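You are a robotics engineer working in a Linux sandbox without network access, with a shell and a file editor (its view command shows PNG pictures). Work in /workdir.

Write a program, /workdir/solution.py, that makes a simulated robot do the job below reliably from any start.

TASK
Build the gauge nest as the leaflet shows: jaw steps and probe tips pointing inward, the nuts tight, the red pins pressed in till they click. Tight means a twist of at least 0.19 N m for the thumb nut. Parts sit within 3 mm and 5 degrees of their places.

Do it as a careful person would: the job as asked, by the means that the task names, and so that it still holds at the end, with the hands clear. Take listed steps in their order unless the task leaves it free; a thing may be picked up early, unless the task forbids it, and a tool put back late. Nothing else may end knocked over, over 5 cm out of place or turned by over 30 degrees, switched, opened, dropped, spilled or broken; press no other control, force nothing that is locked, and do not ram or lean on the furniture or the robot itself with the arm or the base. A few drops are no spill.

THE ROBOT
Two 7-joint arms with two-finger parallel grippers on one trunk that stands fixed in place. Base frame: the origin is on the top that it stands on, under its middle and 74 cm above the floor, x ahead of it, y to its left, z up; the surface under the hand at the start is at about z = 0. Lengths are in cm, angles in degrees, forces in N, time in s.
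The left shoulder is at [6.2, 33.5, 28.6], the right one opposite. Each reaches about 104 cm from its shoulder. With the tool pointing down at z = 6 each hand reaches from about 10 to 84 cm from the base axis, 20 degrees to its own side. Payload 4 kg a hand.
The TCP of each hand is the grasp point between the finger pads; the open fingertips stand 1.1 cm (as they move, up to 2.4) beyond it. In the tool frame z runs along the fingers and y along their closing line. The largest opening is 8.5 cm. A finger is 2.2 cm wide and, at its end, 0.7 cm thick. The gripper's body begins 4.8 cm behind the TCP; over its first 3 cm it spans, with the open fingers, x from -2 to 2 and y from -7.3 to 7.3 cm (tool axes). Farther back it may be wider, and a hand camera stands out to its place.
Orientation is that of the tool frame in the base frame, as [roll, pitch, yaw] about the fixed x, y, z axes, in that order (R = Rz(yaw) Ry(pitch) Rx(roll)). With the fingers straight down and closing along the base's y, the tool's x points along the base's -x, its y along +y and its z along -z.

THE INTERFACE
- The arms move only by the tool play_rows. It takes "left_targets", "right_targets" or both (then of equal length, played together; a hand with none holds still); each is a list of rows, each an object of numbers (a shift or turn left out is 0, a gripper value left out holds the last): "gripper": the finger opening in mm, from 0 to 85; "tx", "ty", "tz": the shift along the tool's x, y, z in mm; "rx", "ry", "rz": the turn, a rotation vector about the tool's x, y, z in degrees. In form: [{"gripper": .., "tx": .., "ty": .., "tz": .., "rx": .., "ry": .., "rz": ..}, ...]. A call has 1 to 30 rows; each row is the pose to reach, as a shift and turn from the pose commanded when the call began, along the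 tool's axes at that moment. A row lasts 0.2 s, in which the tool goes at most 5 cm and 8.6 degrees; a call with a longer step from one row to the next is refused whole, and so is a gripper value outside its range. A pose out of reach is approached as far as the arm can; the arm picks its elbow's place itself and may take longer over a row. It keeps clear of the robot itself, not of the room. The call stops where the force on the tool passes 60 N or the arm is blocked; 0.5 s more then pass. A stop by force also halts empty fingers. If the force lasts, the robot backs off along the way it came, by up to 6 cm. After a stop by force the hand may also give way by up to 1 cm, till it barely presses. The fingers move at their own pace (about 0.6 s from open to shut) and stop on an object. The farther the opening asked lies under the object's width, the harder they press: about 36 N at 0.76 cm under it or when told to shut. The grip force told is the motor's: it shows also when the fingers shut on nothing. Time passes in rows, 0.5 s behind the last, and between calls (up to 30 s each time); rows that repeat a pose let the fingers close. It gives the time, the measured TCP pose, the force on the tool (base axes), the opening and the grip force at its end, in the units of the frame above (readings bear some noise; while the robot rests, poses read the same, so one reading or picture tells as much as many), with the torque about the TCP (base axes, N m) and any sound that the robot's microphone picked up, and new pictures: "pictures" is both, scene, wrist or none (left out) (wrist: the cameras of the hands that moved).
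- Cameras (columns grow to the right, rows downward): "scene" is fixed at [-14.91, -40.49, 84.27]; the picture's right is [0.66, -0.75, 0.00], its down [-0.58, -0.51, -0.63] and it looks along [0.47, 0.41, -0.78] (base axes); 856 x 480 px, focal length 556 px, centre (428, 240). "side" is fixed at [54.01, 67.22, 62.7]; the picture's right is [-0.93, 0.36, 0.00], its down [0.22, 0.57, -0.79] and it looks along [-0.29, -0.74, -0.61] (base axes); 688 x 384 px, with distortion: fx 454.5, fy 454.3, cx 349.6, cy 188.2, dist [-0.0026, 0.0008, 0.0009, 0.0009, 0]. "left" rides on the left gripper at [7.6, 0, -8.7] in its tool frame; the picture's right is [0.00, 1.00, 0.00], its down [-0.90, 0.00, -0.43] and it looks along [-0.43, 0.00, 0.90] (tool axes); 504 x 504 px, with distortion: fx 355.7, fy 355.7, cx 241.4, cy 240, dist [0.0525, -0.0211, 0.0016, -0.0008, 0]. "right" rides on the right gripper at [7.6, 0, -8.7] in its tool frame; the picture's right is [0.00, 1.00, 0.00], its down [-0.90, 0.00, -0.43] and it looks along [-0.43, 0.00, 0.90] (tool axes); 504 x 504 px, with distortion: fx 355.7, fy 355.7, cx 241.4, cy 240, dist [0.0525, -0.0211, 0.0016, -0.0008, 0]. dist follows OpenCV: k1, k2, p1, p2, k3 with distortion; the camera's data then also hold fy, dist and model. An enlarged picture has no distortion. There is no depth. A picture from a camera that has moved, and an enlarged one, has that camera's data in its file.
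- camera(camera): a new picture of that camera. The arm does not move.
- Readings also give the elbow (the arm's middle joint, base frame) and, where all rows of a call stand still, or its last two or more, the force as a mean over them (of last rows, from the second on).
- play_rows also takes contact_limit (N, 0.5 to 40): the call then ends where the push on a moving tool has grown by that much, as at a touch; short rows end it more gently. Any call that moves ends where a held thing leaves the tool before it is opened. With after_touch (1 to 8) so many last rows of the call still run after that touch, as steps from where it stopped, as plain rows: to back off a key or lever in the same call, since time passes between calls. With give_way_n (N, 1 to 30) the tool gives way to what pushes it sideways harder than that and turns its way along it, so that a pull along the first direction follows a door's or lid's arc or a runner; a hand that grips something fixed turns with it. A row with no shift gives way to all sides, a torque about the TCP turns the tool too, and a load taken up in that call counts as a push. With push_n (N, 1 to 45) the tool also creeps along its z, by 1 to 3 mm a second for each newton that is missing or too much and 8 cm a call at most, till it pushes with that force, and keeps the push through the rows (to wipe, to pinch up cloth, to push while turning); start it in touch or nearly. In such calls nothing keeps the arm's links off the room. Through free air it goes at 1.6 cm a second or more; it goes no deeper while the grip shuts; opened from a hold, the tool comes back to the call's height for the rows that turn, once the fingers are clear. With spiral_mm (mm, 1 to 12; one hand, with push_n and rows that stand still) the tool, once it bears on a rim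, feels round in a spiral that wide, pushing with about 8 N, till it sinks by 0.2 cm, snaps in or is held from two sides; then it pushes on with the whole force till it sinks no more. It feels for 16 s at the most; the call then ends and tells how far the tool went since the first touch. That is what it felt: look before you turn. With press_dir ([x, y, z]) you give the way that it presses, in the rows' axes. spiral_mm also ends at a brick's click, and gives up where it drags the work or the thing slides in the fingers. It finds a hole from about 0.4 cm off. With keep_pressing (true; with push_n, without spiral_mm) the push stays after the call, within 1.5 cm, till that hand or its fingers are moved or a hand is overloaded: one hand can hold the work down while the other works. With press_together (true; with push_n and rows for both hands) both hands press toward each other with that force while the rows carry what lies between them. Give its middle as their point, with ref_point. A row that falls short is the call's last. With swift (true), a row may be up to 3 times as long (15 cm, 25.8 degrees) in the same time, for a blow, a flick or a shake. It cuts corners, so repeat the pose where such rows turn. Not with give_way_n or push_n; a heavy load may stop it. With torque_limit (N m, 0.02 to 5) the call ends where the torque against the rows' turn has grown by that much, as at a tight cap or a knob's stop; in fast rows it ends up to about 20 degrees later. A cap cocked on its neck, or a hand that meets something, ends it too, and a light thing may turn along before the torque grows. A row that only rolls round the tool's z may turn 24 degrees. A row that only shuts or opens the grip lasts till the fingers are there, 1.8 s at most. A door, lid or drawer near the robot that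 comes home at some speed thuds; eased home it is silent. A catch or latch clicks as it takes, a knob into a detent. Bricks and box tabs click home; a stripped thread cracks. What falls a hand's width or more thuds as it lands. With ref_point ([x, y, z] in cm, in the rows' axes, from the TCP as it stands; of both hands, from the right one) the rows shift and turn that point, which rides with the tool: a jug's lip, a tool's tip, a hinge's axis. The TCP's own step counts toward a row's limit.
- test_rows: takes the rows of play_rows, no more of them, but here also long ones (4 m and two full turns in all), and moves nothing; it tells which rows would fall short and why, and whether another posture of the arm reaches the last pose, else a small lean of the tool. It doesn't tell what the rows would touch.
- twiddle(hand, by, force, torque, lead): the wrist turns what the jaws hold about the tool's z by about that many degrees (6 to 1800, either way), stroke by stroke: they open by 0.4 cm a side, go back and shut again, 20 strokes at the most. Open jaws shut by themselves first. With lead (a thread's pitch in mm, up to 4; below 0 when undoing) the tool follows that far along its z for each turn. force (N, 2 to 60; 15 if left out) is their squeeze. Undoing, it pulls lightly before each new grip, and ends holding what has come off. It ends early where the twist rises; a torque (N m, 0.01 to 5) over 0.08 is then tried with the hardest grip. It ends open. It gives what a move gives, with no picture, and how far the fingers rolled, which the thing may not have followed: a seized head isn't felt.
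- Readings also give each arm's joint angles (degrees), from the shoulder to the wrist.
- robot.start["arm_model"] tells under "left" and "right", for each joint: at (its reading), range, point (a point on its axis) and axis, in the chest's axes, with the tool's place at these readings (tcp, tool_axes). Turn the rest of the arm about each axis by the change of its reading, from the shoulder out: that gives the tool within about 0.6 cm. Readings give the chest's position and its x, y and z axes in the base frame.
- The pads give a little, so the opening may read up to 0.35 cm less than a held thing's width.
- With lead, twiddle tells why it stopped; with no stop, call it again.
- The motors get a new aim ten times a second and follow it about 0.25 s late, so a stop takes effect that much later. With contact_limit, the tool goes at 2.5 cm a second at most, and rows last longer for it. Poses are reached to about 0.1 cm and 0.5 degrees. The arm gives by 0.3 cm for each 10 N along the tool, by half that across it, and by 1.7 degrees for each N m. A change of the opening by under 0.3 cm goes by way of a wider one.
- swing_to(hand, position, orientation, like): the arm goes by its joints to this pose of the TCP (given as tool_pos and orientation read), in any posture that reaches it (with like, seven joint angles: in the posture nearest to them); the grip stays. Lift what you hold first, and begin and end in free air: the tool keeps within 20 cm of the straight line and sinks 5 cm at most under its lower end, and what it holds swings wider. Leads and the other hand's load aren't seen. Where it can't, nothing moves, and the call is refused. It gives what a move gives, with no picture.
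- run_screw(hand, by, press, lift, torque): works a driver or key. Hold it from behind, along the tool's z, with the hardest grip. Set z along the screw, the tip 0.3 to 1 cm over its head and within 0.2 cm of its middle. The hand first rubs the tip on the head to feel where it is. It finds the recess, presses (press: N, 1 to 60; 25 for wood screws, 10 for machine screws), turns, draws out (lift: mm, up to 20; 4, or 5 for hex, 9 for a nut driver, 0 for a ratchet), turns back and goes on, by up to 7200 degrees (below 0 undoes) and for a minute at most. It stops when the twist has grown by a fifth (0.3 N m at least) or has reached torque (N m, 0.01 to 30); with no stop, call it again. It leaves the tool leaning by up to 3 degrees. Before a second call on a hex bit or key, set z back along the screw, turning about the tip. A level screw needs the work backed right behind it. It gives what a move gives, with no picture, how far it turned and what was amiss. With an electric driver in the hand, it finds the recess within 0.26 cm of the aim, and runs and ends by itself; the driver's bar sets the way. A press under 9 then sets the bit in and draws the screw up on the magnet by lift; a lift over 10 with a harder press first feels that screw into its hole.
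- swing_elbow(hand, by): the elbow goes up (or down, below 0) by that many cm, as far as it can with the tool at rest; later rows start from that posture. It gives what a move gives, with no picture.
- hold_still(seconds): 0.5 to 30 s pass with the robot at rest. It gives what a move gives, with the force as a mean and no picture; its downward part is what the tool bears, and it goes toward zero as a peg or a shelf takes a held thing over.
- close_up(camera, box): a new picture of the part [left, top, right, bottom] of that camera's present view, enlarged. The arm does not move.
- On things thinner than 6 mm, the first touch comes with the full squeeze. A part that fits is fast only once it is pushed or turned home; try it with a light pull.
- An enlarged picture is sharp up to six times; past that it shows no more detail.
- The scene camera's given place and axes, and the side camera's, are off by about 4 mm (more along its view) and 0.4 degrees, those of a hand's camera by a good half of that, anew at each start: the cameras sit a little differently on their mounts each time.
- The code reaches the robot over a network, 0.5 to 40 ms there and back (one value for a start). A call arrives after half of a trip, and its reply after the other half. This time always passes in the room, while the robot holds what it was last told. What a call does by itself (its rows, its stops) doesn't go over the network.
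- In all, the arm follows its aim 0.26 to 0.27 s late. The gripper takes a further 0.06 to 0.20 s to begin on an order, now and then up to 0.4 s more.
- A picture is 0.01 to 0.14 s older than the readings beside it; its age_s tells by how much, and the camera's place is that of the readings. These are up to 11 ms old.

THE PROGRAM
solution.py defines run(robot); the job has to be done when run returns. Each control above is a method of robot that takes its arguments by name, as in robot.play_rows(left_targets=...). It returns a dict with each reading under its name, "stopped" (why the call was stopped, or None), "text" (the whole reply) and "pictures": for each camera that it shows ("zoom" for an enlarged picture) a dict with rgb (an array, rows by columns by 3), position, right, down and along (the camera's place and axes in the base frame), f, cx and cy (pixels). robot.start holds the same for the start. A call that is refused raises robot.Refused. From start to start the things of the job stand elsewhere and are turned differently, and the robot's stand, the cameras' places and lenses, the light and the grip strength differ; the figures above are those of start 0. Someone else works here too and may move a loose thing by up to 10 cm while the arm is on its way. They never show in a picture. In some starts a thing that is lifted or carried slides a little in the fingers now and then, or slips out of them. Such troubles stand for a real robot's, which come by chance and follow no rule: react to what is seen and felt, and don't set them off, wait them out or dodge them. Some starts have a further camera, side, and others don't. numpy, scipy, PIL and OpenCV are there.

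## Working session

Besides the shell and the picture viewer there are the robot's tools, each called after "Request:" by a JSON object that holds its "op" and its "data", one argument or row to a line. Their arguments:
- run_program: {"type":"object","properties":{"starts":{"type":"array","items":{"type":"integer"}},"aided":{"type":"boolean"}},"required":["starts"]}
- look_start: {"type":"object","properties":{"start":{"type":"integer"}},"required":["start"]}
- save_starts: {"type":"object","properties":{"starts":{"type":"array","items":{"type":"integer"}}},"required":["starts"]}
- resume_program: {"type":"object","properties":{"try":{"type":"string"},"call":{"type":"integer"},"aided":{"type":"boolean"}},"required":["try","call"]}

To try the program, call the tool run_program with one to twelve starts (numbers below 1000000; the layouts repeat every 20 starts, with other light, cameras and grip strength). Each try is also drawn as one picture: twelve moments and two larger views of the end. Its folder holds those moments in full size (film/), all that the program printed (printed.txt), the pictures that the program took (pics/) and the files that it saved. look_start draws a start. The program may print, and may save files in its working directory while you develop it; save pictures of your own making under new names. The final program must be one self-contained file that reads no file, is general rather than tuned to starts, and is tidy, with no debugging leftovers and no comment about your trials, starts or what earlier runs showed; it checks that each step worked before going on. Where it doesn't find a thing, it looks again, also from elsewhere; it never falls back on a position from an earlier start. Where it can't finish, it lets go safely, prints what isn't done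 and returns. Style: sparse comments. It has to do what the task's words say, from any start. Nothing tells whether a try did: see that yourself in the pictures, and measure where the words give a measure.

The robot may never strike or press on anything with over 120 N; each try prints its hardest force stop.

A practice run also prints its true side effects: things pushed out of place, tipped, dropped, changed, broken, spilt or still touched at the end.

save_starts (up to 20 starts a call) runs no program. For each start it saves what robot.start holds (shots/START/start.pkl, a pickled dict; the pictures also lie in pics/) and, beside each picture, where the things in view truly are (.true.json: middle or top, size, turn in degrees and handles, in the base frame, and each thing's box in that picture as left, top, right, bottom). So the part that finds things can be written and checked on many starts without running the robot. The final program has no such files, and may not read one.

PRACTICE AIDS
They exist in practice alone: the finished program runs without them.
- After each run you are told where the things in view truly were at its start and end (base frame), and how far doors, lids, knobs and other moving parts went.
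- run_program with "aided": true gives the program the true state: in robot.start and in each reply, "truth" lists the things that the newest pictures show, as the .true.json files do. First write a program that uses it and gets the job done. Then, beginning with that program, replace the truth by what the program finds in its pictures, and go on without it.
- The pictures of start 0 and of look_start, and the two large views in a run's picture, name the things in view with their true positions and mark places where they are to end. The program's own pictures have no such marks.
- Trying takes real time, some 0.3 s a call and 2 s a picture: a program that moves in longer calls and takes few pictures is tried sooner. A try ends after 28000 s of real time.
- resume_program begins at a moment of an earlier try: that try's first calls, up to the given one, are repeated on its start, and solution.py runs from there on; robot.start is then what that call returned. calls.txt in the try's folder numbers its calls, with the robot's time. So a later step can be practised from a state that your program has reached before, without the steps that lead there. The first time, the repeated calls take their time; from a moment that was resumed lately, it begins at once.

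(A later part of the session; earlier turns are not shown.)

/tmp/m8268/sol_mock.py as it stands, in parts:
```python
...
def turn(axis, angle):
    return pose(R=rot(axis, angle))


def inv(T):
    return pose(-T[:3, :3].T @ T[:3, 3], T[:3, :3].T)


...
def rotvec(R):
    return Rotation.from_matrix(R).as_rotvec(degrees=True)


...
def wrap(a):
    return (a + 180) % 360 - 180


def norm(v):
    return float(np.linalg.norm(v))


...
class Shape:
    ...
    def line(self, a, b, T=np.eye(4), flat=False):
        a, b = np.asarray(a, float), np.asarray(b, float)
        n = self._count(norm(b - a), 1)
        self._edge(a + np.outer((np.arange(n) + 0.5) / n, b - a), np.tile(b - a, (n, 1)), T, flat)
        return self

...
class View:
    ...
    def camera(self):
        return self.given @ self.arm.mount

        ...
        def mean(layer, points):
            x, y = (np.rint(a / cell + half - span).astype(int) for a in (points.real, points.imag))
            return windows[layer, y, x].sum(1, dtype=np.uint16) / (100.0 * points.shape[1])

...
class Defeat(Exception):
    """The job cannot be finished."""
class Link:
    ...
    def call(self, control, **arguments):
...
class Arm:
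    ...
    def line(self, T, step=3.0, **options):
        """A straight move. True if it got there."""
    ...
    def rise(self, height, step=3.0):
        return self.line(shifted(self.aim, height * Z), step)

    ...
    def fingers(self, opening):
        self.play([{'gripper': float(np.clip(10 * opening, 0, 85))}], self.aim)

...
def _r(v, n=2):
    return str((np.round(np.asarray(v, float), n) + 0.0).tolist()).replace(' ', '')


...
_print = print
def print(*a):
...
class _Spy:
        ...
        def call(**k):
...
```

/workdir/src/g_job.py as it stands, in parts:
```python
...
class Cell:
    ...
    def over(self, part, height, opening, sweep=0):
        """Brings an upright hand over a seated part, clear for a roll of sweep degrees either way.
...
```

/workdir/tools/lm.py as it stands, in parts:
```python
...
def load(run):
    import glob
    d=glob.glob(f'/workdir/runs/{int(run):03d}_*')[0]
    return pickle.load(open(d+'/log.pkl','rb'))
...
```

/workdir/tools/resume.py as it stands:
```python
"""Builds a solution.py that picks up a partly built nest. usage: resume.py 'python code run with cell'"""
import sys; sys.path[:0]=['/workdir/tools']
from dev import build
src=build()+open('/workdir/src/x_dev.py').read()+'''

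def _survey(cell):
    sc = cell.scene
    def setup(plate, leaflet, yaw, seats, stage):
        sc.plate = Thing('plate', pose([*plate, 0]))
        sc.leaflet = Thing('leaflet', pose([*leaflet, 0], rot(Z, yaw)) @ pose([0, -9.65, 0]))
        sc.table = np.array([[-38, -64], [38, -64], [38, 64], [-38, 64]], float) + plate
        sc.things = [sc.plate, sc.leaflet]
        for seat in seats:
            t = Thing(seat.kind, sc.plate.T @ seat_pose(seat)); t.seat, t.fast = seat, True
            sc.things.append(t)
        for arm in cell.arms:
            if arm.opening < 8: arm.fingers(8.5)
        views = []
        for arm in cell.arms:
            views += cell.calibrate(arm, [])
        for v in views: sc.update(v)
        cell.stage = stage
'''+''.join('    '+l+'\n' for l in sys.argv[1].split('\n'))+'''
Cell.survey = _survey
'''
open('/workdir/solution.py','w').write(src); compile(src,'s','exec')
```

Request:
{"op": "run_program", "data": {
  "starts": [404,405,408,410,411,414,416,417,418,419,421,429]
}}

```text
start 404: the program ran to its end; ended at 1290 s after 429 calls; force stops 0; side effects: none; picture: runs/023_start404/film.png
truly, at the start (base frame, cm): centring cone middle [15.0, -17.9, 2.6], turned 161.0 degrees; stepped jaw middle [20.9, 6.3, 0.9], turned 58.0 degrees; gauge probe middle [32.5, 35.2, 0.8], turned 175.0 degrees; stepped jaw middle [40.4, -19.4, 0.9], turned 101.0 degrees; gauge probe middle [39.2, 9.9, 2.0], turned -89.0 degrees; stepped jaw middle [52.6, -8.2, 0.9], turned -126.0 degrees; gauge probe middle [31.1, 14.4, 2.2], turned -45.0 degrees; thumb nut middle [43.8, 32.5, 0.9], turned -139.0 degrees; locking pin middle [41.3, 27.9, 1.5], turned -87.0 degrees; thumb nut middle [11.0, -9.3, 0.9], turned 146.0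 degrees; locking pin middle [29.1, -11.2, 1.5], turned 101.0 degrees; thumb nut middle [31.7, -2.1, 0.9], turned -110.0 degrees; locking pin middle [22.7, -2.2, 1.5], turned 75.0 degrees; leaflet middle [61.5, 27.5, 13.3], turned -89.0 degrees; pin stand middle [40.5, -6.5, 1.3], turned -90.0 degrees; probe rest middle [38.0, 41.5, 1.3], turned -90.0 degrees
truly, at the end (base frame, cm): centring cone middle [33.0, 18.0, 3.8], turned -106.0 degrees; stepped jaw middle [35.7, 22.6, 2.1], turned 60.0 degrees; gauge probe middle [28.7, 10.6, 3.5], turned -120.0 degrees; stepped jaw middle [27.6, 18.0, 2.1], turned 180.0 degrees; gauge probe middle [28.7, 25.4, 3.5], turned 120.0 degrees; stepped jaw middle [35.7, 13.3, 2.1], turned -60.0 degrees; gauge probe middle [41.6, 18.0, 3.5], turned 0.0 degrees; thumb nut middle [36.2, 23.6, 3.8], turned 159.0 degrees; locking pin middle [44.1, 19.3, 4.3], turned -102.0 degrees; thumb nut middle [26.6, 18.0, 3.8], turned 111.0 degrees; locking pin middle [26.4, 26.9, 4.3], turned -165.0 degrees; thumb nut middle [36.2, 12.5, 3.8], turned -115.0 degrees; locking pin middle [28.5, 7.8, 4.3], turned 25.0 degrees; probe rest middle [38.0, 41.5, 1.3], turned -90.0 degrees
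Trying again: the jaw slipped out
The gauge nest is built.

start 405: the program ran to its end; ended at 1250 s after 404 calls; force stops 0; side effects: none; picture: runs/023_start405/film.png
truly, at the start (base frame, cm): centring cone middle [23.2, -11.1, 2.6], turned -104.0 degrees; stepped jaw middle [50.4, -6.2, 0.9], turned 126.0 degrees; gauge probe middle [40.6, 29.3, 0.8], turned -52.0 degrees; stepped jaw middle [16.8, 19.6, 0.9], turned -23.0 degrees; gauge probe middle [23.1, 13.9, 2.0], turned -59.0 degrees; stepped jaw middle [6.2, -7.9, 0.9], turned 127.0 degrees; gauge probe middle [23.8, 38.0, 0.8], turned 110.0 degrees; thumb nut middle [16.5, 12.3, 0.9], turned -153.0 degrees; locking pin middle [21.3, -2.0, 1.5], turned 148.0 degrees; thumb nut middle [37.7, -22.4, 0.9], turned 171.0 degrees; locking pin middle [47.3, 15.2, 1.5], turned -109.0 degrees; thumb nut middle [10.0, -17.9, 0.9], turned -67.0 degrees; locking pin middle [46.7, 0.5, 1.5], turned 96.0 degrees; pin stand middle [40.5, -6.5, 1.3], turned -90.0 degrees; leaflet middle [60.8, 19.5, 13.3], turned -90.0 degrees; probe rest middle [38.0, 41.5, 1.3], turned -90.0 degrees
truly, at the end (base frame, cm): centring cone middle [33.0, 18.0, 3.8], turned -145.0 degrees; stepped jaw middle [35.7, 22.7, 2.1], turned 60.0 degrees; gauge probe middle [28.7, 10.6, 3.5], turned -120.0 degrees; stepped jaw middle [35.7, 13.3, 2.1], turned -60.0 degrees; gauge probe middle [41.5, 18.0, 3.5], turned 0.0 degrees; stepped jaw middle [27.7, 18.0, 2.1], turned 180.0 degrees; gauge probe middle [28.7, 25.5, 3.5], turned 120.0 degrees; thumb nut middle [36.2, 12.5, 3.8], turned 149.0 degrees; locking pin middle [28.6, 7.8, 4.3], turned 129.0 degrees; thumb nut middle [26.6, 18.0, 3.8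], turned 115.0 degrees; locking pin middle [44.0, 19.3, 4.3], turned -103.0 degrees; thumb nut middle [36.2, 23.6, 3.8], turned -5.0 degrees; locking pin middle [26.4, 26.9, 4.3], turned 177.0 degrees; probe rest middle [38.0, 41.5, 1.3], turned -90.0 degrees; steel ring middle [-3.7, -60.4, 37.5], turned -110.0 degrees
Trying again: no free way for the right arm
The gauge nest is built.

start 408: the program ran to its end; ended at 1239 s after 398 calls; force stops 0; side effects: none; picture: runs/023_start408/film.png
truly, at the start (base frame, cm): centring cone middle [42.7, -31.1, 2.6], turned 40.0 degrees; stepped jaw middle [49.1, -18.8, 0.9], turned 81.0 degrees; gauge probe middle [33.7, 0.6, 2.0], turned -49.0 degrees; stepped jaw middle [27.5, -19.0, 0.9], turned 66.0 degrees; gauge probe middle [21.6, 27.6, 0.8], turned 24.0 degrees; stepped jaw middle [29.0, -32.3, 0.9], turned 128.0 degrees; gauge probe middle [47.7, 28.3, 0.8], turned -85.0 degrees; thumb nut middle [16.6, -26.1, 0.9], turned -113.0 degrees; locking pin middle [19.1, 8.2, 1.5], turned 57.0 degrees; thumb nut middle [32.6, -15.1, 0.9], turned -91.0 degrees; locking pin middle [34.9, -26.0, 1.5], turned -69.0 degrees; thumb nut middle [26.1, -12.0, 0.9], turned -84.0 degrees; locking pin middle [21.4, 1.8, 1.5], turned 65.0 degrees; pin stand middle [40.5, -16.5, 1.3], turned -90.0 degrees; leaflet middle [61.2, 10.1, 13.3], turned -94.0 degrees; probe rest middle [39.0, 28.1, 1.3], turned -107.0 degrees
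truly, at the end (base frame, cm): centring cone middle [33.0, 8.0, 3.8], turned 74.0 degrees; stepped jaw middle [35.7, 12.7, 2.1], turned 60.0 degrees; gauge probe middle [28.7, 0.6, 3.5], turned -120.0 degrees; stepped jaw middle [35.7, 3.4, 2.1], turned -60.0 degrees; gauge probe middle [28.7, 15.4, 3.5], turned 120.0 degrees; stepped jaw middle [27.6, 8.0, 2.1], turned -180.0 degrees; gauge probe middle [41.5, 8.0, 3.5], turned 0.0 degrees; thumb nut middle [26.6, 8.0, 3.8], turned -159.0 degrees; locking pin middle [44.1, 9.3, 4.3], turned 118.0 degrees; thumb nut middle [36.2, 13.6, 3.8], turned -78.0 degrees; locking pin middle [28.6, -2.2, 4.3], turned -107.0 degrees; thumb nut middle [36.2, 2.5, 3.8], turned -135.0 degrees; locking pin middle [26.4, 16.9, 4.3], turned 37.0 degrees; probe rest middle [39.0, 28.1, 1.3], turned -107.0 degrees
The gauge nest is built.

start 410: the program ran to its end; ended at 1189 s after 381 calls; force stops 0; side effects: none; picture: runs/023_start410/film.png
truly, at the start (base frame, cm): centring cone middle [48.0, -24.5, 2.6], turned -133.0 degrees; stepped jaw middle [47.3, -5.1, 0.9], turned 56.0 degrees; gauge probe middle [39.3, 9.7, 2.0], turned 124.0 degrees; stepped jaw middle [25.8, -18.9, 0.9], turned -168.0 degrees; gauge probe middle [47.7, 19.3, 0.8], turned -71.0 degrees; stepped jaw middle [15.3, -30.5, 0.9], turned 79.0 degrees; gauge probe middle [45.9, 30.8, 0.8], turned -113.0 degrees; thumb nut middle [46.3, -13.7, 0.9], turned -62.0 degrees; locking pin middle [26.6, -30.1, 1.5], turned 69.0 degrees; thumb nut middle [5.2, -10.5, 0.9], turned -39.0 degrees; locking pin middle [35.7, -36.9, 1.5], turned -30.0 degrees; thumb nut middle [31.3, -28.2, 0.9], turned -154.0 degrees; locking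 pin middle [22.0, -11.1, 1.5], turned 33.0 degrees; leaflet middle [62.2, 5.1, 13.3], turned -89.0 degrees; pin stand middle [40.5, -21.5, 1.3], turned -90.0 degrees; probe rest middle [37.2, 26.9, 1.3], turned -91.0 degrees
truly, at the end (base frame, cm): centring cone middle [33.0, 3.0, 3.8], turned -56.0 degrees; stepped jaw middle [35.7, 7.6, 2.1], turned 60.0 degrees; gauge probe middle [28.7, 10.5, 3.5], turned 120.0 degrees; stepped jaw middle [27.6, 3.0, 2.1], turned -180.0 degrees; gauge probe middle [41.5, 3.0, 3.5], turned 0.0 degrees; stepped jaw middle [35.7, -1.7, 2.1], turned -60.0 degrees; gauge probe middle [28.7, -4.4, 3.5], turned -120.0 degrees; thumb nut middle [36.2, -2.5, 3.8], turned -59.0 degrees; locking pin middle [44.1, 4.3, 4.4], turned 111.0 degrees; thumb nut middle [36.2, 8.5, 3.8], turned 31.0 degrees; locking pin middle [26.4, 12.0, 4.3], turned -33.0 degrees; thumb nut middle [26.6, 3.0, 3.8], turned 163.0 degrees; locking pin middle [28.6, -7.2, 4.3], turned 1.0 degrees; probe rest middle [37.2, 26.9, 1.3], turned -91.0 degrees
The gauge nest is built.

start 411: the program ran to its end; ended at 1373 s after 429 calls; force stops 0; side effects: none; picture: runs/023_start411/film.png
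truly, at the start (base frame, cm): centring cone middle [23.5, -7.6, 2.6], turned 104.0 degrees; stepped jaw middle [43.7, -5.0, 0.9], turned 69.0 degrees; gauge probe middle [25.8, 21.5, 0.8], turned 63.0 degrees; stepped jaw middle [5.4, -17.8, 0.9], turned 144.0 degrees; gauge probe middle [35.1, 25.1, 0.8], turned -31.0 degrees; stepped jaw middle [9.3, 2.5, 0.9], turned -35.0 degrees; gauge probe middle [34.0, 11.2, 2.1], turned 23.0 degrees; thumb nut middle [37.3, -29.7, 0.9], turned 135.0 degrees; locking pin middle [17.4, -17.5, 1.5], turned -72.0 degrees; locking pin middle [30.2, -1.0, 2.7], turned -132.0 degrees; thumb nut middle [53.9, -23.4, 0.9], turned -106.0 degrees; locking pin middle [47.4, 3.8, 1.5], turned -13.0 degrees; leaflet middle [61.8, 6.3, 13.3], turned -89.0 degrees; pin stand middle [40.5, -16.5, 1.3], turned -90.0 degrees; probe rest middle [40.0, 31.1, 1.3], turned -108.0 degrees
truly, at the end (base frame, cm): centring cone middle [33.0, 8.0, 3.8], turned 92.0 degrees; stepped jaw middle [27.5, 8.0, 2.1], turned 180.0 degrees; gauge probe middle [41.5, 8.0, 3.5], turned 0.0 degrees; stepped jaw middle [35.7, 3.3, 2.1], turned -60.0 degrees; gauge probe middle [28.7, 0.6, 3.5], turned -120.0 degrees; stepped jaw middle [35.6, 12.7, 2.1], turned 60.0 degrees; gauge probe middle [28.7, 15.4, 3.5], turned 120.0 degrees; thumb nut middle [26.6, 8.0, 3.8], turned 102.0 degrees; locking pin middle [26.4, 16.9, 4.3], turned -84.0 degrees; thumb nut middle [36.2, 2.5, 3.8], turned -134.0 degrees; locking pin middle [28.6, -2.2, 4.3], turned -28.0 degrees; thumb nut middle [36.2, 13.6, 3.8], turned -81.0 degrees; locking pin middle [44.0, 9.3, 4.3], turned 42.0 degrees; probe rest middle [40.0, 31.1, 1.3], turned -108.0 degrees
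Trying again: the pin could not be taken
The gauge nest is built.

start 414: the program ran to its end; ended at 1260 s after 409 calls; force stops 0; side effects: none; picture: runs/023_start414/film.png
truly, at the start (base frame, cm): centring cone middle [25.2, 3.1, 2.6], turned -48.0 degrees; stepped jaw middle [15.2, 9.4, 0.9], turned -123.0 degrees; gauge probe middle [22.4, 19.3, 2.2], turned -180.0 degrees; stepped jaw middle [31.5, -9.4, 0.9], turned 1.0 degrees; gauge probe middle [38.0, 49.6, 0.8], turned -165.0 degrees; stepped jaw middle [12.8, -1.7, 0.9], turned 151.0 degrees; gauge probe middle [41.5, 13.1, 2.0], turned 107.0 degrees; thumb nut middle [52.5, -15.9, 0.9], turned -163.0 degrees; locking pin middle [50.7, -6.2, 1.5], turned -31.0 degrees; thumb nut middle [42.2, 3.0, 0.9], turned -15.0 degrees; locking pin middle [28.9, -19.8, 1.5], turned -175.0 degrees; thumb nut middle [22.3, -9.6, 0.9], turned -51.0 degrees; locking pin middle [48.0, 12.1, 1.5], turned 116.0 degrees; leaflet middle [60.9, 18.0, 13.3], turned -90.0 degrees; pin stand middle [40.5, -6.5, 1.3], turned -90.0 degrees; probe rest middle [38.0, 41.5, 1.3], turned -90.0 degrees
truly, at the end (base frame, cm): centring cone middle [33.0, 18.0, 3.8], turned -48.0 degrees; stepped jaw middle [35.7, 13.3, 2.1], turned -60.0 degrees; gauge probe middle [41.5, 18.0, 3.5], turned 0.0 degrees; stepped jaw middle [35.7, 22.7, 2.1], turned 60.0 degrees; gauge probe middle [28.7, 25.5, 3.5], turned 120.0 degrees; stepped jaw middle [27.6, 18.0, 2.1], turned -180.0 degrees; gauge probe middle [28.7, 10.6, 3.5], turned -120.0 degrees; thumb nut middle [26.6, 18.0, 3.8], turned -176.0 degrees; locking pin middle [44.0, 19.3, 4.3], turned -54.0 degrees; thumb nut middle [36.2, 12.5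, 3.8], turned -29.0 degrees; locking pin middle [26.4, 26.9, 4.3], turned 153.0 degrees; thumb nut middle [36.2, 23.6, 3.8], turned -50.0 degrees; locking pin middle [28.6, 7.8, 4.3], turned 99.0 degrees; probe rest middle [38.0, 41.5, 1.3], turned -90.0 degrees
Trying again: the probe slipped out
The gauge nest is built.

start 416: the program ran to its end; ended at 1728 s after 590 calls; force stops 0; side effects: none; picture: runs/023_start416/film.png
truly, at the start (base frame, cm): centring cone middle [8.5, -23.0, 2.6], turned -43.0 degrees; stepped jaw middle [45.7, -14.4, 0.9], turned -14.0 degrees; gauge probe middle [36.7, 9.5, 2.0], turned -78.0 degrees; stepped jaw middle [10.7, -4.7, 0.9], turned 2.0 degrees; gauge probe middle [22.0, 41.6, 0.8], turned -163.0 degrees; stepped jaw middle [9.6, -11.8, 0.9], turned 23.0 degrees; gauge probe middle [42.1, 43.3, 0.9], turned 53.0 degrees; thumb nut middle [36.7, 1.6, 0.9], turned 95.0 degrees; locking pin middle [29.1, 19.9, 2.7], turned 144.0 degrees; thumb nut middle [22.9, -26.7, 0.9], turned -176.0 degrees; locking pin middle [33.5, -20.6, 1.5], turned 5.0 degrees; thumb nut middle [11.3, 11.5, 0.9], turned 162.0 degrees; locking pin middle [15.0, -0.5, 1.5], turned 33.0 degrees; leaflet middle [55.0, 14.7, 13.3], turned -90.0 degrees; pin stand middle [35.5, -11.5, 1.3], turned -90.0 degrees; probe rest middle [33.2, 37.8, 1.3], turned -91.0 degrees
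truly, at the end (base frame, cm): centring cone middle [28.0, 13.0, 3.8], turned -36.0 degrees; stepped jaw middle [22.6, 13.0, 2.1], turned -180.0 degrees; gauge probe middle [36.5, 13.0, 3.5], turned 0.0 degrees; stepped jaw middle [30.7, 17.7, 2.1], turned 60.0 degrees; gauge probe middle [23.7, 20.5, 3.5], turned 120.0 degrees; stepped jaw middle [30.8, 8.3, 2.1], turned -60.0 degrees; gauge probe middle [23.7, 5.6, 3.5], turned -120.0 degrees; thumb nut middle [21.6, 13.0, 3.8], turned 102.0 degrees; locking pin middle [23.6, 2.8, 4.3], turned 157.0 degrees; thumb nut middle [31.2, 7.5, 3.8], turned 156.0 degrees; locking pin middle [21.4, 21.9, 4.3], turned -1.0 degrees; thumb nut middle [31.2, 18.6, 3.8], turned 132.0 degrees; locking pin middle [39.1, 14.3, 4.3], turned 68.0 degrees; probe rest middle [33.2, 37.8, 1.3], turned -91.0 degrees
Trying again: the jaw slipped out
Trying again: the jaw slipped out
Trying again: the jaw slipped out
Trying again: the pin slipped out
Trying again: the pin slipped out
The gauge nest is built.

start 417: the program ran to its end; ended at 1447 s after 468 calls; force stops 0; side effects: none; picture: runs/023_start417/film.png
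truly, at the start (base frame, cm): centring cone middle [45.6, 10.2, 2.6], turned 66.0 degrees; stepped jaw middle [13.5, 8.3, 0.9], turned 28.0 degrees; gauge probe middle [42.7, 26.5, 0.8], turned 129.0 degrees; stepped jaw middle [14.8, -25.0, 0.9], turned -48.0 degrees; gauge probe middle [25.2, 22.3, 2.0], turned 169.0 degrees; stepped jaw middle [26.1, 2.3, 0.9], turned -19.0 degrees; gauge probe middle [29.1, 33.1, 0.8], turned -39.0 degrees; thumb nut middle [52.0, -22.5, 0.9], turned -117.0 degrees; locking pin middle [32.3, 20.0, 2.7], turned -4.0 degrees; thumb nut middle [19.5, -8.7, 0.9], turned -167.0 degrees; locking pin middle [17.2, -3.8, 1.5], turned -146.0 degrees; thumb nut middle [50.2, -10.1, 0.9], turned 78.0 degrees; locking pin middle [21.3, 10.7, 1.5], turned 158.0 degrees; leaflet middle [60.8, 17.8, 13.3], turned -89.0 degrees; probe rest middle [38.0, 41.5, 1.3], turned -90.0 degrees; pin stand middle [40.5, -6.5, 1.3], turned -90.0 degrees
truly, at the end (base frame, cm): centring cone middle [33.0, 18.0, 3.8], turned 93.0 degrees; stepped jaw middle [35.7, 13.4, 2.1], turned -60.0 degrees; gauge probe middle [28.7, 25.5, 3.5], turned 120.0 degrees; stepped jaw middle [27.5, 18.0, 2.1], turned 180.0 degrees; gauge probe middle [41.5, 18.0, 3.5], turned 0.0 degrees; stepped jaw middle [35.7, 22.7, 2.1], turned 60.0 degrees; gauge probe middle [28.7, 10.6, 3.5], turned -120.0 degrees; thumb nut middle [26.6, 18.0, 3.8], turned -111.0 degrees; locking pin middle [26.4, 27.0, 4.3], turned -62.0 degrees; thumb nut middle [36.2, 12.5, 3.8], turned -161.0 degrees; locking pin middle [44.1, 19.3, 4.3], turned -41.0 degrees; thumb nut middle [36.2, 23.5, 3.8], turned 15.0 degrees; locking pin middle [28.6, 7.8, 4.3], turned 148.0 degrees; probe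 rest middle [38.0, 41.5, 1.3], turned -90.0 degrees; steel ring middle [-3.7, -60.3, 37.5], turned -110.0 degrees
Trying again: the probe could not be taken
The gauge nest is built.

start 418: the program ran to its end; ended at 1221 s after 391 calls; force stops 0; side effects: none; picture: runs/023_start418/film.png
truly, at the start (base frame, cm): centring cone middle [17.2, -13.6, 2.6], turned 85.0 degrees; stepped jaw middle [13.7, -3.0, 0.9], turned -1.0 degrees; gauge probe middle [27.1, 12.5, 0.8], turned -23.0 degrees; stepped jaw middle [6.1, -13.2, 0.9], turned 180.0 degrees; gauge probe middle [46.1, 24.1, 0.8], turned 139.0 degrees; stepped jaw middle [41.3, -14.8, 0.9], turned 66.0 degrees; gauge probe middle [26.2, 27.0, 0.8], turned 29.0 degrees; thumb nut middle [32.6, -44.9, 0.9], turned -25.0 degrees; locking pin middle [35.4, 0.3, 2.7], turned 9.0 degrees; thumb nut middle [47.7, -15.4, 0.9], turned -55.0 degrees; locking pin middle [34.3, -13.2, 2.7], turned -151.0 degrees; thumb nut middle [13.3, -23.2, 0.9], turned -160.0 degrees; locking pin middle [25.7, -35.2, 1.5], turned 130.0 degrees; leaflet middle [61.4, -2.2, 13.3], turned -91.0 degrees; pin stand middle [40.5, -26.5, 1.3], turned -90.0 degrees; probe rest middle [40.8, 17.1, 1.3], turned -94.0 degrees
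truly, at the end (base frame, cm): centring cone middle [33.0, -2.0, 3.8], turned 52.0 degrees; stepped jaw middle [35.7, -6.7, 2.1], turned -60.0 degrees; gauge probe middle [41.5, -2.0, 3.5], turned 0.0 degrees; stepped jaw middle [27.6, -2.0, 2.1], turned -180.0 degrees; gauge probe middle [28.7, -9.4, 3.5], turned -120.0 degrees; stepped jaw middle [35.7, 2.7, 2.1], turned 60.0 degrees; gauge probe middle [28.8, 5.4, 3.5], turned 120.0 degrees; thumb nut middle [26.6, -2.0, 3.8], turned -19.0 degrees; locking pin middle [44.1, -0.7, 4.3], turned -5.0 degrees; thumb nut middle [36.2, -7.5, 3.8], turned -64.0 degrees; locking pin middle [28.6, -12.2, 4.3], turned -131.0 degrees; thumb nut middle [36.2, 3.6, 3.8], turned -141.0 degrees; locking pin middle [26.4, 7.0, 4.3], turned 130.0 degrees
The gauge nest is built.

start 419: the program ran to its end; ended at 1273 s after 390 calls; force stops 0; side effects: none; picture: runs/023_start419/film.png
truly, at the start (base frame, cm): centring cone middle [42.9, -24.4, 2.6], turned -141.0 degrees; stepped jaw middle [1.9, -20.5, 0.9], turned -76.0 degrees; gauge probe middle [24.8, 4.4, 2.0], turned 163.0 degrees; stepped jaw middle [39.3, -3.9, 0.9], turned -13.0 degrees; gauge probe middle [42.7, 21.4, 0.8], turned 131.0 degrees; stepped jaw middle [11.0, 4.8, 0.9], turned -138.0 degrees; gauge probe middle [20.4, 11.6, 2.0], turned -18.0 degrees; thumb nut middle [25.9, -20.1, 0.9], turned 5.0 degrees; locking pin middle [28.1, -1.2, 2.7], turned 60.0 degrees; thumb nut middle [20.2, -6.5, 0.9], turned 177.0 degrees; locking pin middle [14.0, -12.5, 1.5], turned -24.0 degrees; thumb nut middle [30.3, -39.6, 0.9], turned -48.0 degrees; locking pin middle [43.1, -10.6, 1.5], turned 39.0 degrees; leaflet middle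 [56.6, 4.9, 13.3], turned -88.0 degrees; pin stand middle [35.5, -16.5, 1.3], turned -90.0 degrees; probe rest middle [33.0, 31.5, 1.3], turned -90.0 degrees
truly, at the end (base frame, cm): centring cone middle [28.0, 8.0, 3.8], turned -148.0 degrees; stepped jaw middle [30.7, 12.7, 2.1], turned 60.0 degrees; gauge probe middle [36.5, 8.0, 3.5], turned 0.0 degrees; stepped jaw middle [30.6, 3.4, 2.1], turned -60.0 degrees; gauge probe middle [23.7, 0.6, 3.5], turned -120.0 degrees; stepped jaw middle [22.6, 8.0, 2.1], turned -180.0 degrees; gauge probe middle [23.7, 15.4, 3.5], turned 120.0 degrees; thumb nut middle [31.2, 13.6, 3.8], turned 41.0 degrees; locking pin middle [23.6, -2.2, 4.3], turned 17.0 degrees; thumb nut middle [21.6, 8.0, 3.8], turned 131.0 degrees; locking pin middle [39.1, 9.3, 4.3], turned 65.0 degrees; thumb nut middle [31.2, 2.5, 3.8], turned -98.0 degrees; locking pin middle [21.4, 16.9, 4.3], turned 57.0 degrees; probe rest middle [33.0, 31.5, 1.3], turned -90.0 degrees
The gauge nest is built.

start 421: the program ran to its end; ended at 1353 s after 406 calls; force stops 0; side effects: none; picture: runs/023_start421/film.png
truly, at the start (base frame, cm): centring cone middle [18.1, -34.1, 2.6], turned -176.0 degrees; stepped jaw middle [43.8, -36.0, 0.9], turned 142.0 degrees; gauge probe middle [31.9, 37.3, 0.8], turned 124.0 degrees; stepped jaw middle [15.6, -9.6, 0.9], turned -136.0 degrees; gauge probe middle [25.5, 27.5, 0.8], turned -31.0 degrees; stepped jaw middle [35.3, -31.8, 0.9], turned 175.0 degrees; gauge probe middle [21.9, 16.6, 0.8], turned -120.0 degrees; thumb nut middle [41.6, -16.6, 0.9], turned 5.0 degrees; locking pin middle [29.7, 10.7, 2.7], turned -84.0 degrees; thumb nut middle [16.8, -20.4, 0.9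], turned -118.0 degrees; locking pin middle [50.6, 4.3, 1.1], turned -46.0 degrees; thumb nut middle [24.0, -12.5, 0.9], turned 155.0 degrees; locking pin middle [48.0, 8.5, 1.5], turned -103.0 degrees; leaflet middle [62.6, 11.8, 13.3], turned -91.0 degrees; pin stand middle [43.9, -7.3, 1.3], turned -125.0 degrees; probe rest middle [41.0, 32.9, 1.3], turned -87.0 degrees
truly, at the end (base frame, cm): centring cone middle [33.0, 8.0, 3.8], turned -165.0 degrees; stepped jaw middle [35.7, 12.6, 2.1], turned 60.0 degrees; gauge probe middle [28.7, 15.4, 3.5], turned 120.0 degrees; stepped jaw middle [35.7, 3.3, 2.1], turned -60.0 degrees; gauge probe middle [41.5, 8.0, 3.5], turned 0.0 degrees; stepped jaw middle [27.7, 8.0, 2.1], turned -180.0 degrees; gauge probe middle [28.7, 0.6, 3.5], turned -120.0 degrees; thumb nut middle [26.6, 8.0, 3.8], turned 40.0 degrees; locking pin middle [44.1, 9.3, 4.3], turned -27.0 degrees; thumb nut middle [36.2, 2.5, 3.8], turned -135.0 degrees; locking pin middle [28.6, -2.2, 4.3], turned -87.0 degrees; thumb nut middle [36.2, 13.5, 3.8], turned 78.0 degrees; locking pin middle [26.4, 16.9, 4.3], turned 123.0 degrees; probe rest middle [41.0, 32.9, 1.3], turned -87.0 degrees
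The gauge nest is built.

start 429: the program ran to its end; ended at 1311 s after 443 calls; force stops 0; side effects: none; picture: runs/023_start429/film.png
truly, at the start (base frame, cm): centring cone middle [48.6, -37.4, 2.6], turned -118.0 degrees; stepped jaw middle [24.0, -13.6, 0.9], turned 95.0 degrees; gauge probe middle [27.4, 24.0, 0.8], turned 60.0 degrees; stepped jaw middle [14.0, 1.6, 0.9], turned 26.0 degrees; gauge probe middle [30.1, 11.6, 0.8], turned 43.0 degrees; stepped jaw middle [2.5, -24.3, 0.9], turned 26.0 degrees; gauge probe middle [42.6, 13.0, 0.8], turned -176.0 degrees; thumb nut middle [17.3, -10.7, 0.9], turned 158.0 degrees; locking pin middle [31.8, -32.7, 1.5], turned -127.0 degrees; thumb nut middle [27.7, -21.7, 0.9], turned -30.0 degrees; locking pin middle [43.6, -9.5, 1.5], turned 15.0 degrees; thumb nut middle [38.9, -16.7, 0.9], turned 12.0 degrees; locking pin middle [37.6, 0.1, 2.7], turned 71.0 degrees; leaflet middle [60.3, -5.2, 13.3], turned -84.0 degrees; probe rest middle [38.0, 21.5, 1.3], turned -90.0 degrees; pin stand middle [40.5, -26.5, 1.3], turned -90.0 degrees
truly, at the end (base frame, cm): centring cone middle [33.0, -2.0, 3.8], turned -109.0 degrees; stepped jaw middle [27.6, -2.0, 2.1], turned 180.0 degrees; gauge probe middle [41.5, -2.0, 3.5], turned 0.0 degrees; stepped jaw middle [35.7, -6.6, 2.1], turned -60.0 degrees; gauge probe middle [28.7, 5.4, 3.5], turned 120.0 degrees; stepped jaw middle [35.7, 2.6, 2.1], turned 60.0 degrees; gauge probe middle [28.7, -9.5, 3.5], turned -120.0 degrees; thumb nut middle [36.2, 3.5, 3.8], turned 147.0 degrees; locking pin middle [26.4, 7.0, 4.3], turned -139.0 degrees; thumb nut middle [36.2, -7.5, 3.8], turned -85.0 degrees; locking pin middle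 [28.6, -12.2, 4.3], turned 41.0 degrees; thumb nut middle [26.6, -2.0, 3.8], turned 32.0 degrees; locking pin middle [44.1, -0.8, 4.3], turned 21.0 degrees
Trying again: the probe slipped out
The gauge nest is built.
```

```bash
cd /workdir; export OMP_NUM_THREADS=1 OPENBLAS_NUM_THREADS=1; cp solution.py /workdir/tools/final_023.py; tail -2 runs/023_start410/calls.txt; python tools/resume.py '
setup([33,3],[62.2,5.1],-89,SEATS,"done")
for part in [t for t in sc.things if t.kind=="pin" and t.seat]:
    arm,T=cell.over(part,1.9,2.6); arm.line(T,.5,contact_limit=8); arm.fingers(0); z0=arm.tool[2,3]; out=[]
    for k in range(3):
        arm.line(shifted(arm.aim,.05*Z)); r=arm.link.call("hold_still",seconds=.5); out.append((round(arm.tool[2,3]-z0,2),r[arm.name+"_wrist_force"][2]))
        if abs(out[-1][1])>3: break
    _print("pin",_r(part.middle,1),"rise, force",out); arm.line(shifted(arm.aim,(z0-arm.aim[2,3])*Z)); arm.fingers(2.6); arm.rise(8)
for part in [t for t in sc.things if t.kind=="nut" and t.seat]:
    arm,T=cell.over(part,.9,3.6,40); arm.line(T,.5,contact_limit=8); arm.fingers(0); R0=arm.tool; m0=arm.link.call("hold_still",seconds=1)[arm.name+"_moment"][2]; out=[]
    for k in range(10):
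        arm.line(arm.aim@turn(Z,1.0)); r=arm.link.call("hold_still",seconds=.5); out.append((round(rotvec((inv(R0)@arm.tool)[:3,:3])[2],1),round(r[arm.name+"_moment"][2]-m0,2)))
        if abs(out[-1][1])>.24: break
    _print("nut",_r(part.middle,1),"roll, twist",_r(out)); arm.fingers(3.6); arm.rise(8)
raise Defeat("test over")'
```

```text
380 1183.7 s close_up
381 1189.5 s swing_to
```

View /workdir/runs/023_start416/film.png

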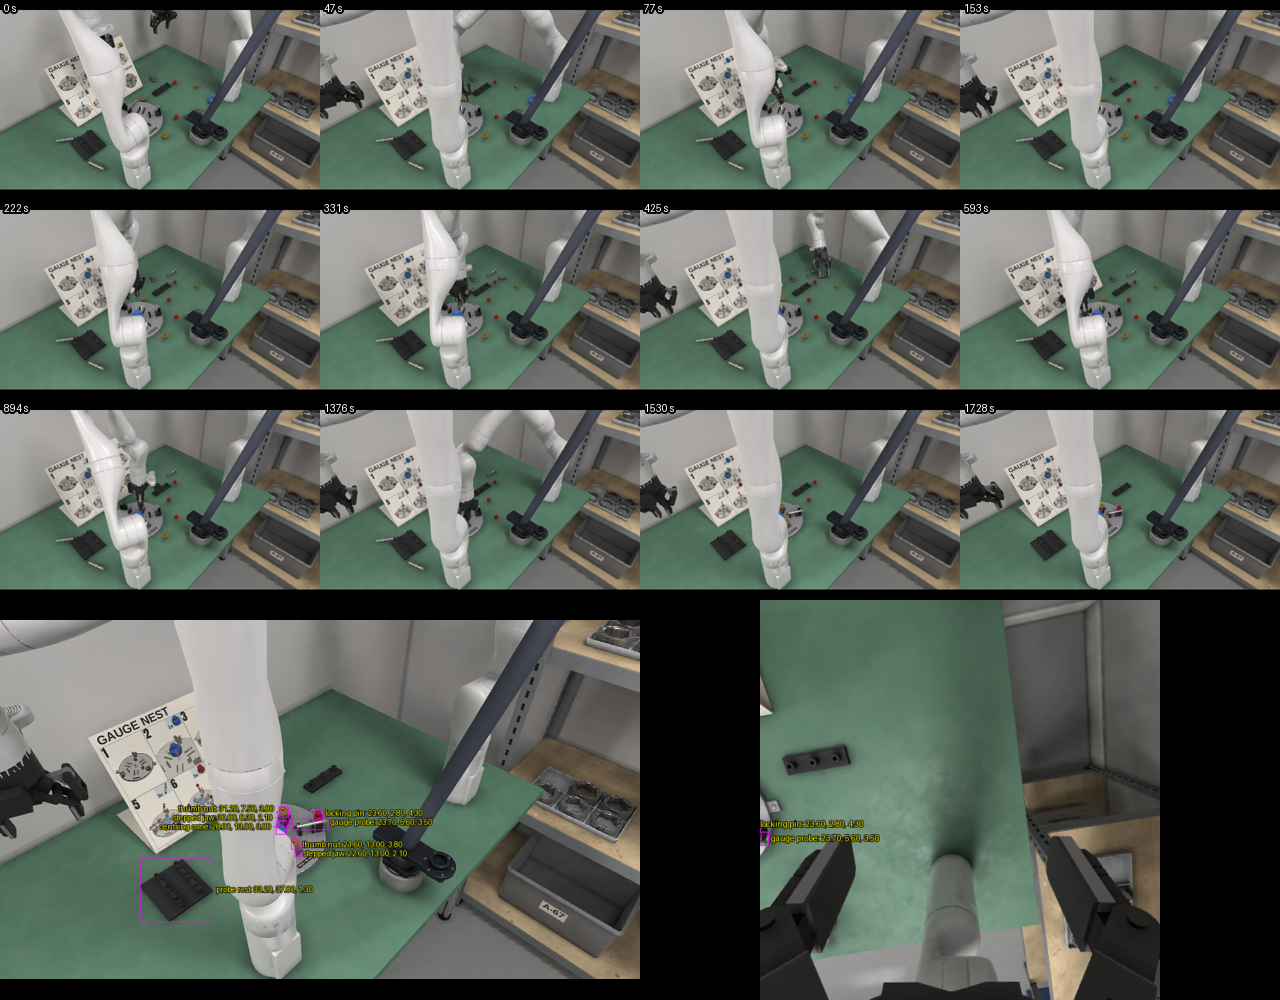

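Request:
{"op": "resume_program", "data": {
  "try": "023_start410",
  "call": 381
}}

```text
start 410: the program ran to its end; ended at 1389 s after 126 calls; force stops 0; side effects: none; picture: runs/024_start410/film.png
truly, at the start (base frame, cm): centring cone middle [48.0, -24.5, 2.6], turned -133.0 degrees; stepped jaw middle [47.3, -5.1, 0.9], turned 56.0 degrees; gauge probe middle [39.3, 9.7, 2.0], turned 124.0 degrees; stepped jaw middle [25.8, -18.9, 0.9], turned -168.0 degrees; gauge probe middle [47.7, 19.3, 0.8], turned -71.0 degrees; stepped jaw middle [15.3, -30.5, 0.9], turned 79.0 degrees; gauge probe middle [45.9, 30.8, 0.8], turned -113.0 degrees; thumb nut middle [46.3, -13.7, 0.9], turned -62.0 degrees; locking pin middle [26.6, -30.1, 1.5], turned 69.0 degrees; thumb nut middle [5.2, -10.5, 0.9], turned -39.0 degrees; locking pin middle [35.7, -36.9, 1.5], turned -30.0 degrees; thumb nut middle [31.3, -28.2, 0.9], turned -154.0 degrees; locking pin middle [22.0, -11.1, 1.5], turned 33.0 degrees; leaflet middle [62.2, 5.1, 13.3], turned -89.0 degrees; pin stand middle [40.5, -21.5, 1.3], turned -90.0 degrees; probe rest middle [37.2, 26.9, 1.3], turned -91.0 degrees
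truly, at the end (base frame, cm): centring cone middle [33.0, 3.0, 3.8], turned -56.0 degrees; stepped jaw middle [35.7, 7.6, 2.1], turned 60.0 degrees; gauge probe middle [28.7, 10.5, 3.5], turned 120.0 degrees; stepped jaw middle [27.6, 3.0, 2.1], turned -180.0 degrees; gauge probe middle [41.5, 3.0, 3.5], turned 0.0 degrees; stepped jaw middle [35.7, -1.7, 2.1], turned -60.0 degrees; gauge probe middle [28.7, -4.4, 3.5], turned -120.0 degrees; thumb nut middle [36.2, -2.5, 3.8], turned -60.0 degrees; locking pin middle [44.1, 4.3, 4.4], turned 111.0 degrees; thumb nut middle [36.2, 8.5, 3.8], turned 30.0 degrees; locking pin middle [26.4, 12.0, 4.3], turned -33.0 degrees; thumb nut middle [26.6, 3.0, 3.8], turned 159.0 degrees; locking pin middle [28.6, -7.2, 4.3], turned 1.0 degrees; probe rest middle [37.2, 26.9, 1.3], turned -91.0 degrees
pin [44.1,4.2,4.3] rise, force [(np.float64(0.0), -2.4), (np.float64(0.0), -6.2)]
pin [26.4,12.0,4.3] rise, force [(np.float64(0.0), 0.8), (np.float64(0.0), -3.5)]
pin [28.5,-7.2,4.3] rise, force [(np.float64(0.0), 0.5), (np.float64(0.0), -2.9), (np.float64(0.0), -3.8)]
nut [36.2,8.6,3.9] roll, twist [[0.7,0.15],[1.6,0.18],[2.8,0.23],[3.5,0.29]]
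nut [26.6,3.0,3.9] roll, twist [[1.0,0.16],[1.9,0.14],[3.1,0.09],[3.9,0.12],[5.0,0.16],[5.8,0.14],[6.9,0.19],[7.9,0.04],[8.9,0.12],[10.1,0.11]]
nut [36.2,-2.6,3.9] roll, twist [[1.1,-0.06],[2.3,-0.05],[2.9,-0.04],[4.0,0.03],[5.0,0.09],[5.9,0.15],[6.7,0.07],[7.8,0.2],[8.8,0.22],[9.7,0.26]]
Stopped: test over
The gauge nest is built.
troubles: {}
```

```bash
cd /workdir; export OMP_NUM_THREADS=1 OPENBLAS_NUM_THREADS=1; cat > tools/twist.txt <<'E'
def yaw(arm,part):
    t=cell.link.robot.camera(camera=arm.name).get("truth",[])
    t=[x for x in t if "nut" in x["name"] and norm(np.array(x["centre"])-part.middle)<2]
    return t[0]["yaw"] if t else float("nan")
def moment(arm):
    return np.mean([arm.link.call("hold_still",seconds=.5)[arm.name+"_moment"][2] for _ in range(3)])
for part in [t for t in sc.things if t.kind=="nut" and t.seat]:
    arm,T=cell.over(part,.9,3.6,40); arm.line(T,.5,contact_limit=8); m0=moment(arm); y0=yaw(arm,part); arm.fingers(0); R0=arm.tool; out=[]
    for k in range(16):
        if k: arm.line(arm.aim@turn(Z,1.5))
        m=moment(arm)-m0; out.append("%.0f:%.2f/%.0f"%(rotvec((inv(R0)@arm.tool)[:3,:3])[2],m,wrap(y0-yaw(arm,part))))
        if abs(m)>.4: break
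    _print("nut",_r(part.middle,1),arm.name,"m0 %.2f"%m0,"roll:twist/nut"," ".join(out)); arm.fingers(3.6); arm.rise(8)
raise Defeat("test over")
E
python tools/resume.py "setup([33,3],[62.2,5.1],-89,SEATS,'done')
$(cat tools/twist.txt)"; grep -h "twiddle" runs/021_start30[23]/log.txt | cut -c1-230 | grep -c "rose to"; python - <<'E'
import pickle
f=open('/workdir/runs/021_start302/calls.pkl','rb'); pickle.load(f)
while f.peek(1):
    n,k,r=pickle.load(f)
    if n=='twiddle' and 'rose' in r['text']: print([l for l in r['text'].split('\n') if not l.startswith(('left_','right_','chest'))], r[k['hand']+'_moment'])
E
```

```text
6
['t: 641.1', 'fingers rolled: 320.0', 'strokes: 5', 'stopped: the twist at the wrist rose to the torque asked for'] [0.0, -0.02, 0.01]
['t: 871.7', 'fingers rolled: 361.0', 'strokes: 5', 'stopped: the twist at the wrist rose to the torque asked for'] [0.0, 0.01, -0.02]
['t: 1106.5', 'fingers rolled: 372.0', 'strokes: 5', 'stopped: the twist at the wrist rose to the torque asked for'] [-0.04, -0.02, 0.01]
```

Request:
{"op": "resume_program", "data": {
  "try": "023_start410",
  "call": 381,
  "aided": true
}}

```text
start 410: the program ran to its end; ended at 1264 s after 26 calls; force stops 0; side effects: none; picture: runs/025_start410/film.png
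truly, at the start (base frame, cm): centring cone middle [48.0, -24.5, 2.6], turned -133.0 degrees; stepped jaw middle [47.3, -5.1, 0.9], turned 56.0 degrees; gauge probe middle [39.3, 9.7, 2.0], turned 124.0 degrees; stepped jaw middle [25.8, -18.9, 0.9], turned -168.0 degrees; gauge probe middle [47.7, 19.3, 0.8], turned -71.0 degrees; stepped jaw middle [15.3, -30.5, 0.9], turned 79.0 degrees; gauge probe middle [45.9, 30.8, 0.8], turned -113.0 degrees; thumb nut middle [46.3, -13.7, 0.9], turned -62.0 degrees; locking pin middle [26.6, -30.1, 1.5], turned 69.0 degrees; thumb nut middle [5.2, -10.5, 0.9], turned -39.0 degrees; locking pin middle [35.7, -36.9, 1.5], turned -30.0 degrees; thumb nut middle [31.3, -28.2, 0.9], turned -154.0 degrees; locking pin middle [22.0, -11.1, 1.5], turned 33.0 degrees; leaflet middle [62.2, 5.1, 13.3], turned -89.0 degrees; pin stand middle [40.5, -21.5, 1.3], turned -90.0 degrees; probe rest middle [37.2, 26.9, 1.3], turned -91.0 degrees
truly, at the end (base frame, cm): centring cone middle [33.0, 3.0, 3.8], turned -56.0 degrees; stepped jaw middle [35.7, 7.6, 2.1], turned 60.0 degrees; gauge probe middle [28.7, 10.5, 3.5], turned 120.0 degrees; stepped jaw middle [27.6, 3.0, 2.1], turned -180.0 degrees; gauge probe middle [41.5, 3.0, 3.5], turned 0.0 degrees; stepped jaw middle [35.7, -1.7, 2.1], turned -60.0 degrees; gauge probe middle [28.7, -4.4, 3.5], turned -120.0 degrees; thumb nut middle [36.2, -2.5, 3.8], turned -59.0 degrees; locking pin middle [44.1, 4.3, 4.4], turned 111.0 degrees; thumb nut middle [36.2, 8.5, 3.8], turned 31.0 degrees; locking pin middle [26.4, 12.0, 4.3], turned -33.0 degrees; thumb nut middle [26.6, 3.0, 3.8], turned 163.0 degrees; locking pin middle [28.6, -7.2, 4.3], turned 1.0 degrees; probe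 rest middle [37.2, 26.9, 1.3], turned -91.0 degrees; leaflet middle [62.2, 5.1, 13.3], turned -89.0 degrees; pin stand middle [40.5, -21.5, 1.3], turned -90.0 degrees
Traceback (most recent call last):
  File "solution.py", line 2139, in run
    _run(spy)
    ~~~~^^^^^
  File "solution.py", line 1984, in run
    cell.build()
    ~~~~~~~~~~^^
  File "solution.py", line 1965, in build
    if self.step():
       ~~~~~~~~~^^
  File "solution.py", line 1936, in step
    self.survey()
    ~~~~~~~~~~~^^
  File "solution.py", line 2179, in _survey
    arm,T=cell.over(part,.9,3.6,40); arm.line(T,.5,contact_limit=8); m0=moment(arm); y0=yaw(arm,part); arm.fingers(0); R0=arm.tool; out=[]
                                                                                        ~~~^^^^^^^^^^
  File "solution.py", line 2173, in yaw
    t=cell.link.robot.camera(camera=arm.name).get("truth",[])
      ~~~~~~~~~~~~~~~~~~~~~~^^^^^^^^^^^^^^^^^
  File "solution.py", line 2100, in call
    _say('.', name, h, len(rows) if rows else '', opts or '', _r(r[h + '_tool_pos']), 'F', _r(r[h + '_wrist_force'], 1),
                                                                 ~^^^^^^^^^^^^^^^^^
KeyError: 'right_tool_pos'

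troubles: {}
```

```bash
cd /workdir; export OMP_NUM_THREADS=1 OPENBLAS_NUM_THREADS=1; sed -i 's/robot.camera(camera=arm.name)/robot.close_up(camera=arm.name,box=[0,0,504,504])/' tools/twist.txt; python tools/resume.py "setup([33,3],[62.2,5.1],-89,SEATS,'done')
$(cat tools/twist.txt)"
```

```text
(no output)
```

Request:
{"op": "resume_program", "data": {
  "try": "023_start410",
  "call": 381,
  "aided": true
}}

```text
start 410: the program ran to its end; ended at 1482 s after 287 calls; force stops 0; side effects: none; picture: runs/026_start410/film.png
truly, at the start (base frame, cm): centring cone middle [48.0, -24.5, 2.6], turned -133.0 degrees; stepped jaw middle [47.3, -5.1, 0.9], turned 56.0 degrees; gauge probe middle [39.3, 9.7, 2.0], turned 124.0 degrees; stepped jaw middle [25.8, -18.9, 0.9], turned -168.0 degrees; gauge probe middle [47.7, 19.3, 0.8], turned -71.0 degrees; stepped jaw middle [15.3, -30.5, 0.9], turned 79.0 degrees; gauge probe middle [45.9, 30.8, 0.8], turned -113.0 degrees; thumb nut middle [46.3, -13.7, 0.9], turned -62.0 degrees; locking pin middle [26.6, -30.1, 1.5], turned 69.0 degrees; thumb nut middle [5.2, -10.5, 0.9], turned -39.0 degrees; locking pin middle [35.7, -36.9, 1.5], turned -30.0 degrees; thumb nut middle [31.3, -28.2, 0.9], turned -154.0 degrees; locking pin middle [22.0, -11.1, 1.5], turned 33.0 degrees; leaflet middle [62.2, 5.1, 13.3], turned -89.0 degrees; pin stand middle [40.5, -21.5, 1.3], turned -90.0 degrees; probe rest middle [37.2, 26.9, 1.3], turned -91.0 degrees
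truly, at the end (base frame, cm): centring cone middle [33.0, 3.0, 3.8], turned -56.0 degrees; stepped jaw middle [35.7, 7.6, 2.1], turned 60.0 degrees; gauge probe middle [28.7, 10.5, 3.5], turned 120.0 degrees; stepped jaw middle [27.6, 3.0, 2.1], turned -180.0 degrees; gauge probe middle [41.5, 3.0, 3.5], turned 0.0 degrees; stepped jaw middle [35.7, -1.7, 2.1], turned -60.0 degrees; gauge probe middle [28.7, -4.4, 3.5], turned -120.0 degrees; thumb nut middle [36.2, -2.5, 3.8], turned -67.0 degrees; locking pin middle [44.1, 4.3, 4.4], turned 111.0 degrees; thumb nut middle [36.2, 8.5, 3.8], turned 23.0 degrees; locking pin middle [26.4, 12.0, 4.3], turned -33.0 degrees; thumb nut middle [26.6, 3.0, 3.8], turned 159.0 degrees; locking pin middle [28.6, -7.2, 4.3], turned 1.0 degrees; probe rest middle [37.2, 26.9, 1.3], turned -91.0 degrees
nut [36.2,8.6,3.9] left m0 0.00 roll:twist/nut 0:0.09/0 1:0.08/0 2:0.18/1 4:0.18/2 6:0.16/3 7:0.19/4 9:0.29/5 10:0.18/5 12:0.17/6 13:0.14/6 15:0.19/7 16:0.12/7 18:0.16/7 19:0.19/7 21:0.17/8 22:0.13/8
nut [26.6,3.0,3.9] left m0 0.01 roll:twist/nut -0:0.11/0 1:0.17/1 2:0.14/1 4:0.09/2 6:0.15/2 7:0.13/3 8:0.13/3 10:0.09/3 12:0.08/4 13:0.15/4 15:0.08/4 16:0.13/4 18:0.09/4 19:0.05/4 21:-0.01/4 22:-0.04/4
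nut [36.2,-2.6,3.9] left m0 0.01 roll:twist/nut 0:-0.03/0 2:-0.11/0 3:-0.10/-1 4:0.02/-1 6:0.08/-1 7:0.09/0 9:0.12/0 10:0.14/1 11:0.20/2 13:0.21/4 14:0.17/5 16:0.20/6 17:0.18/7 19:0.15/8 20:0.16/8 22:0.19/9
Stopped: test over
The gauge nest is built.
troubles: {}
```

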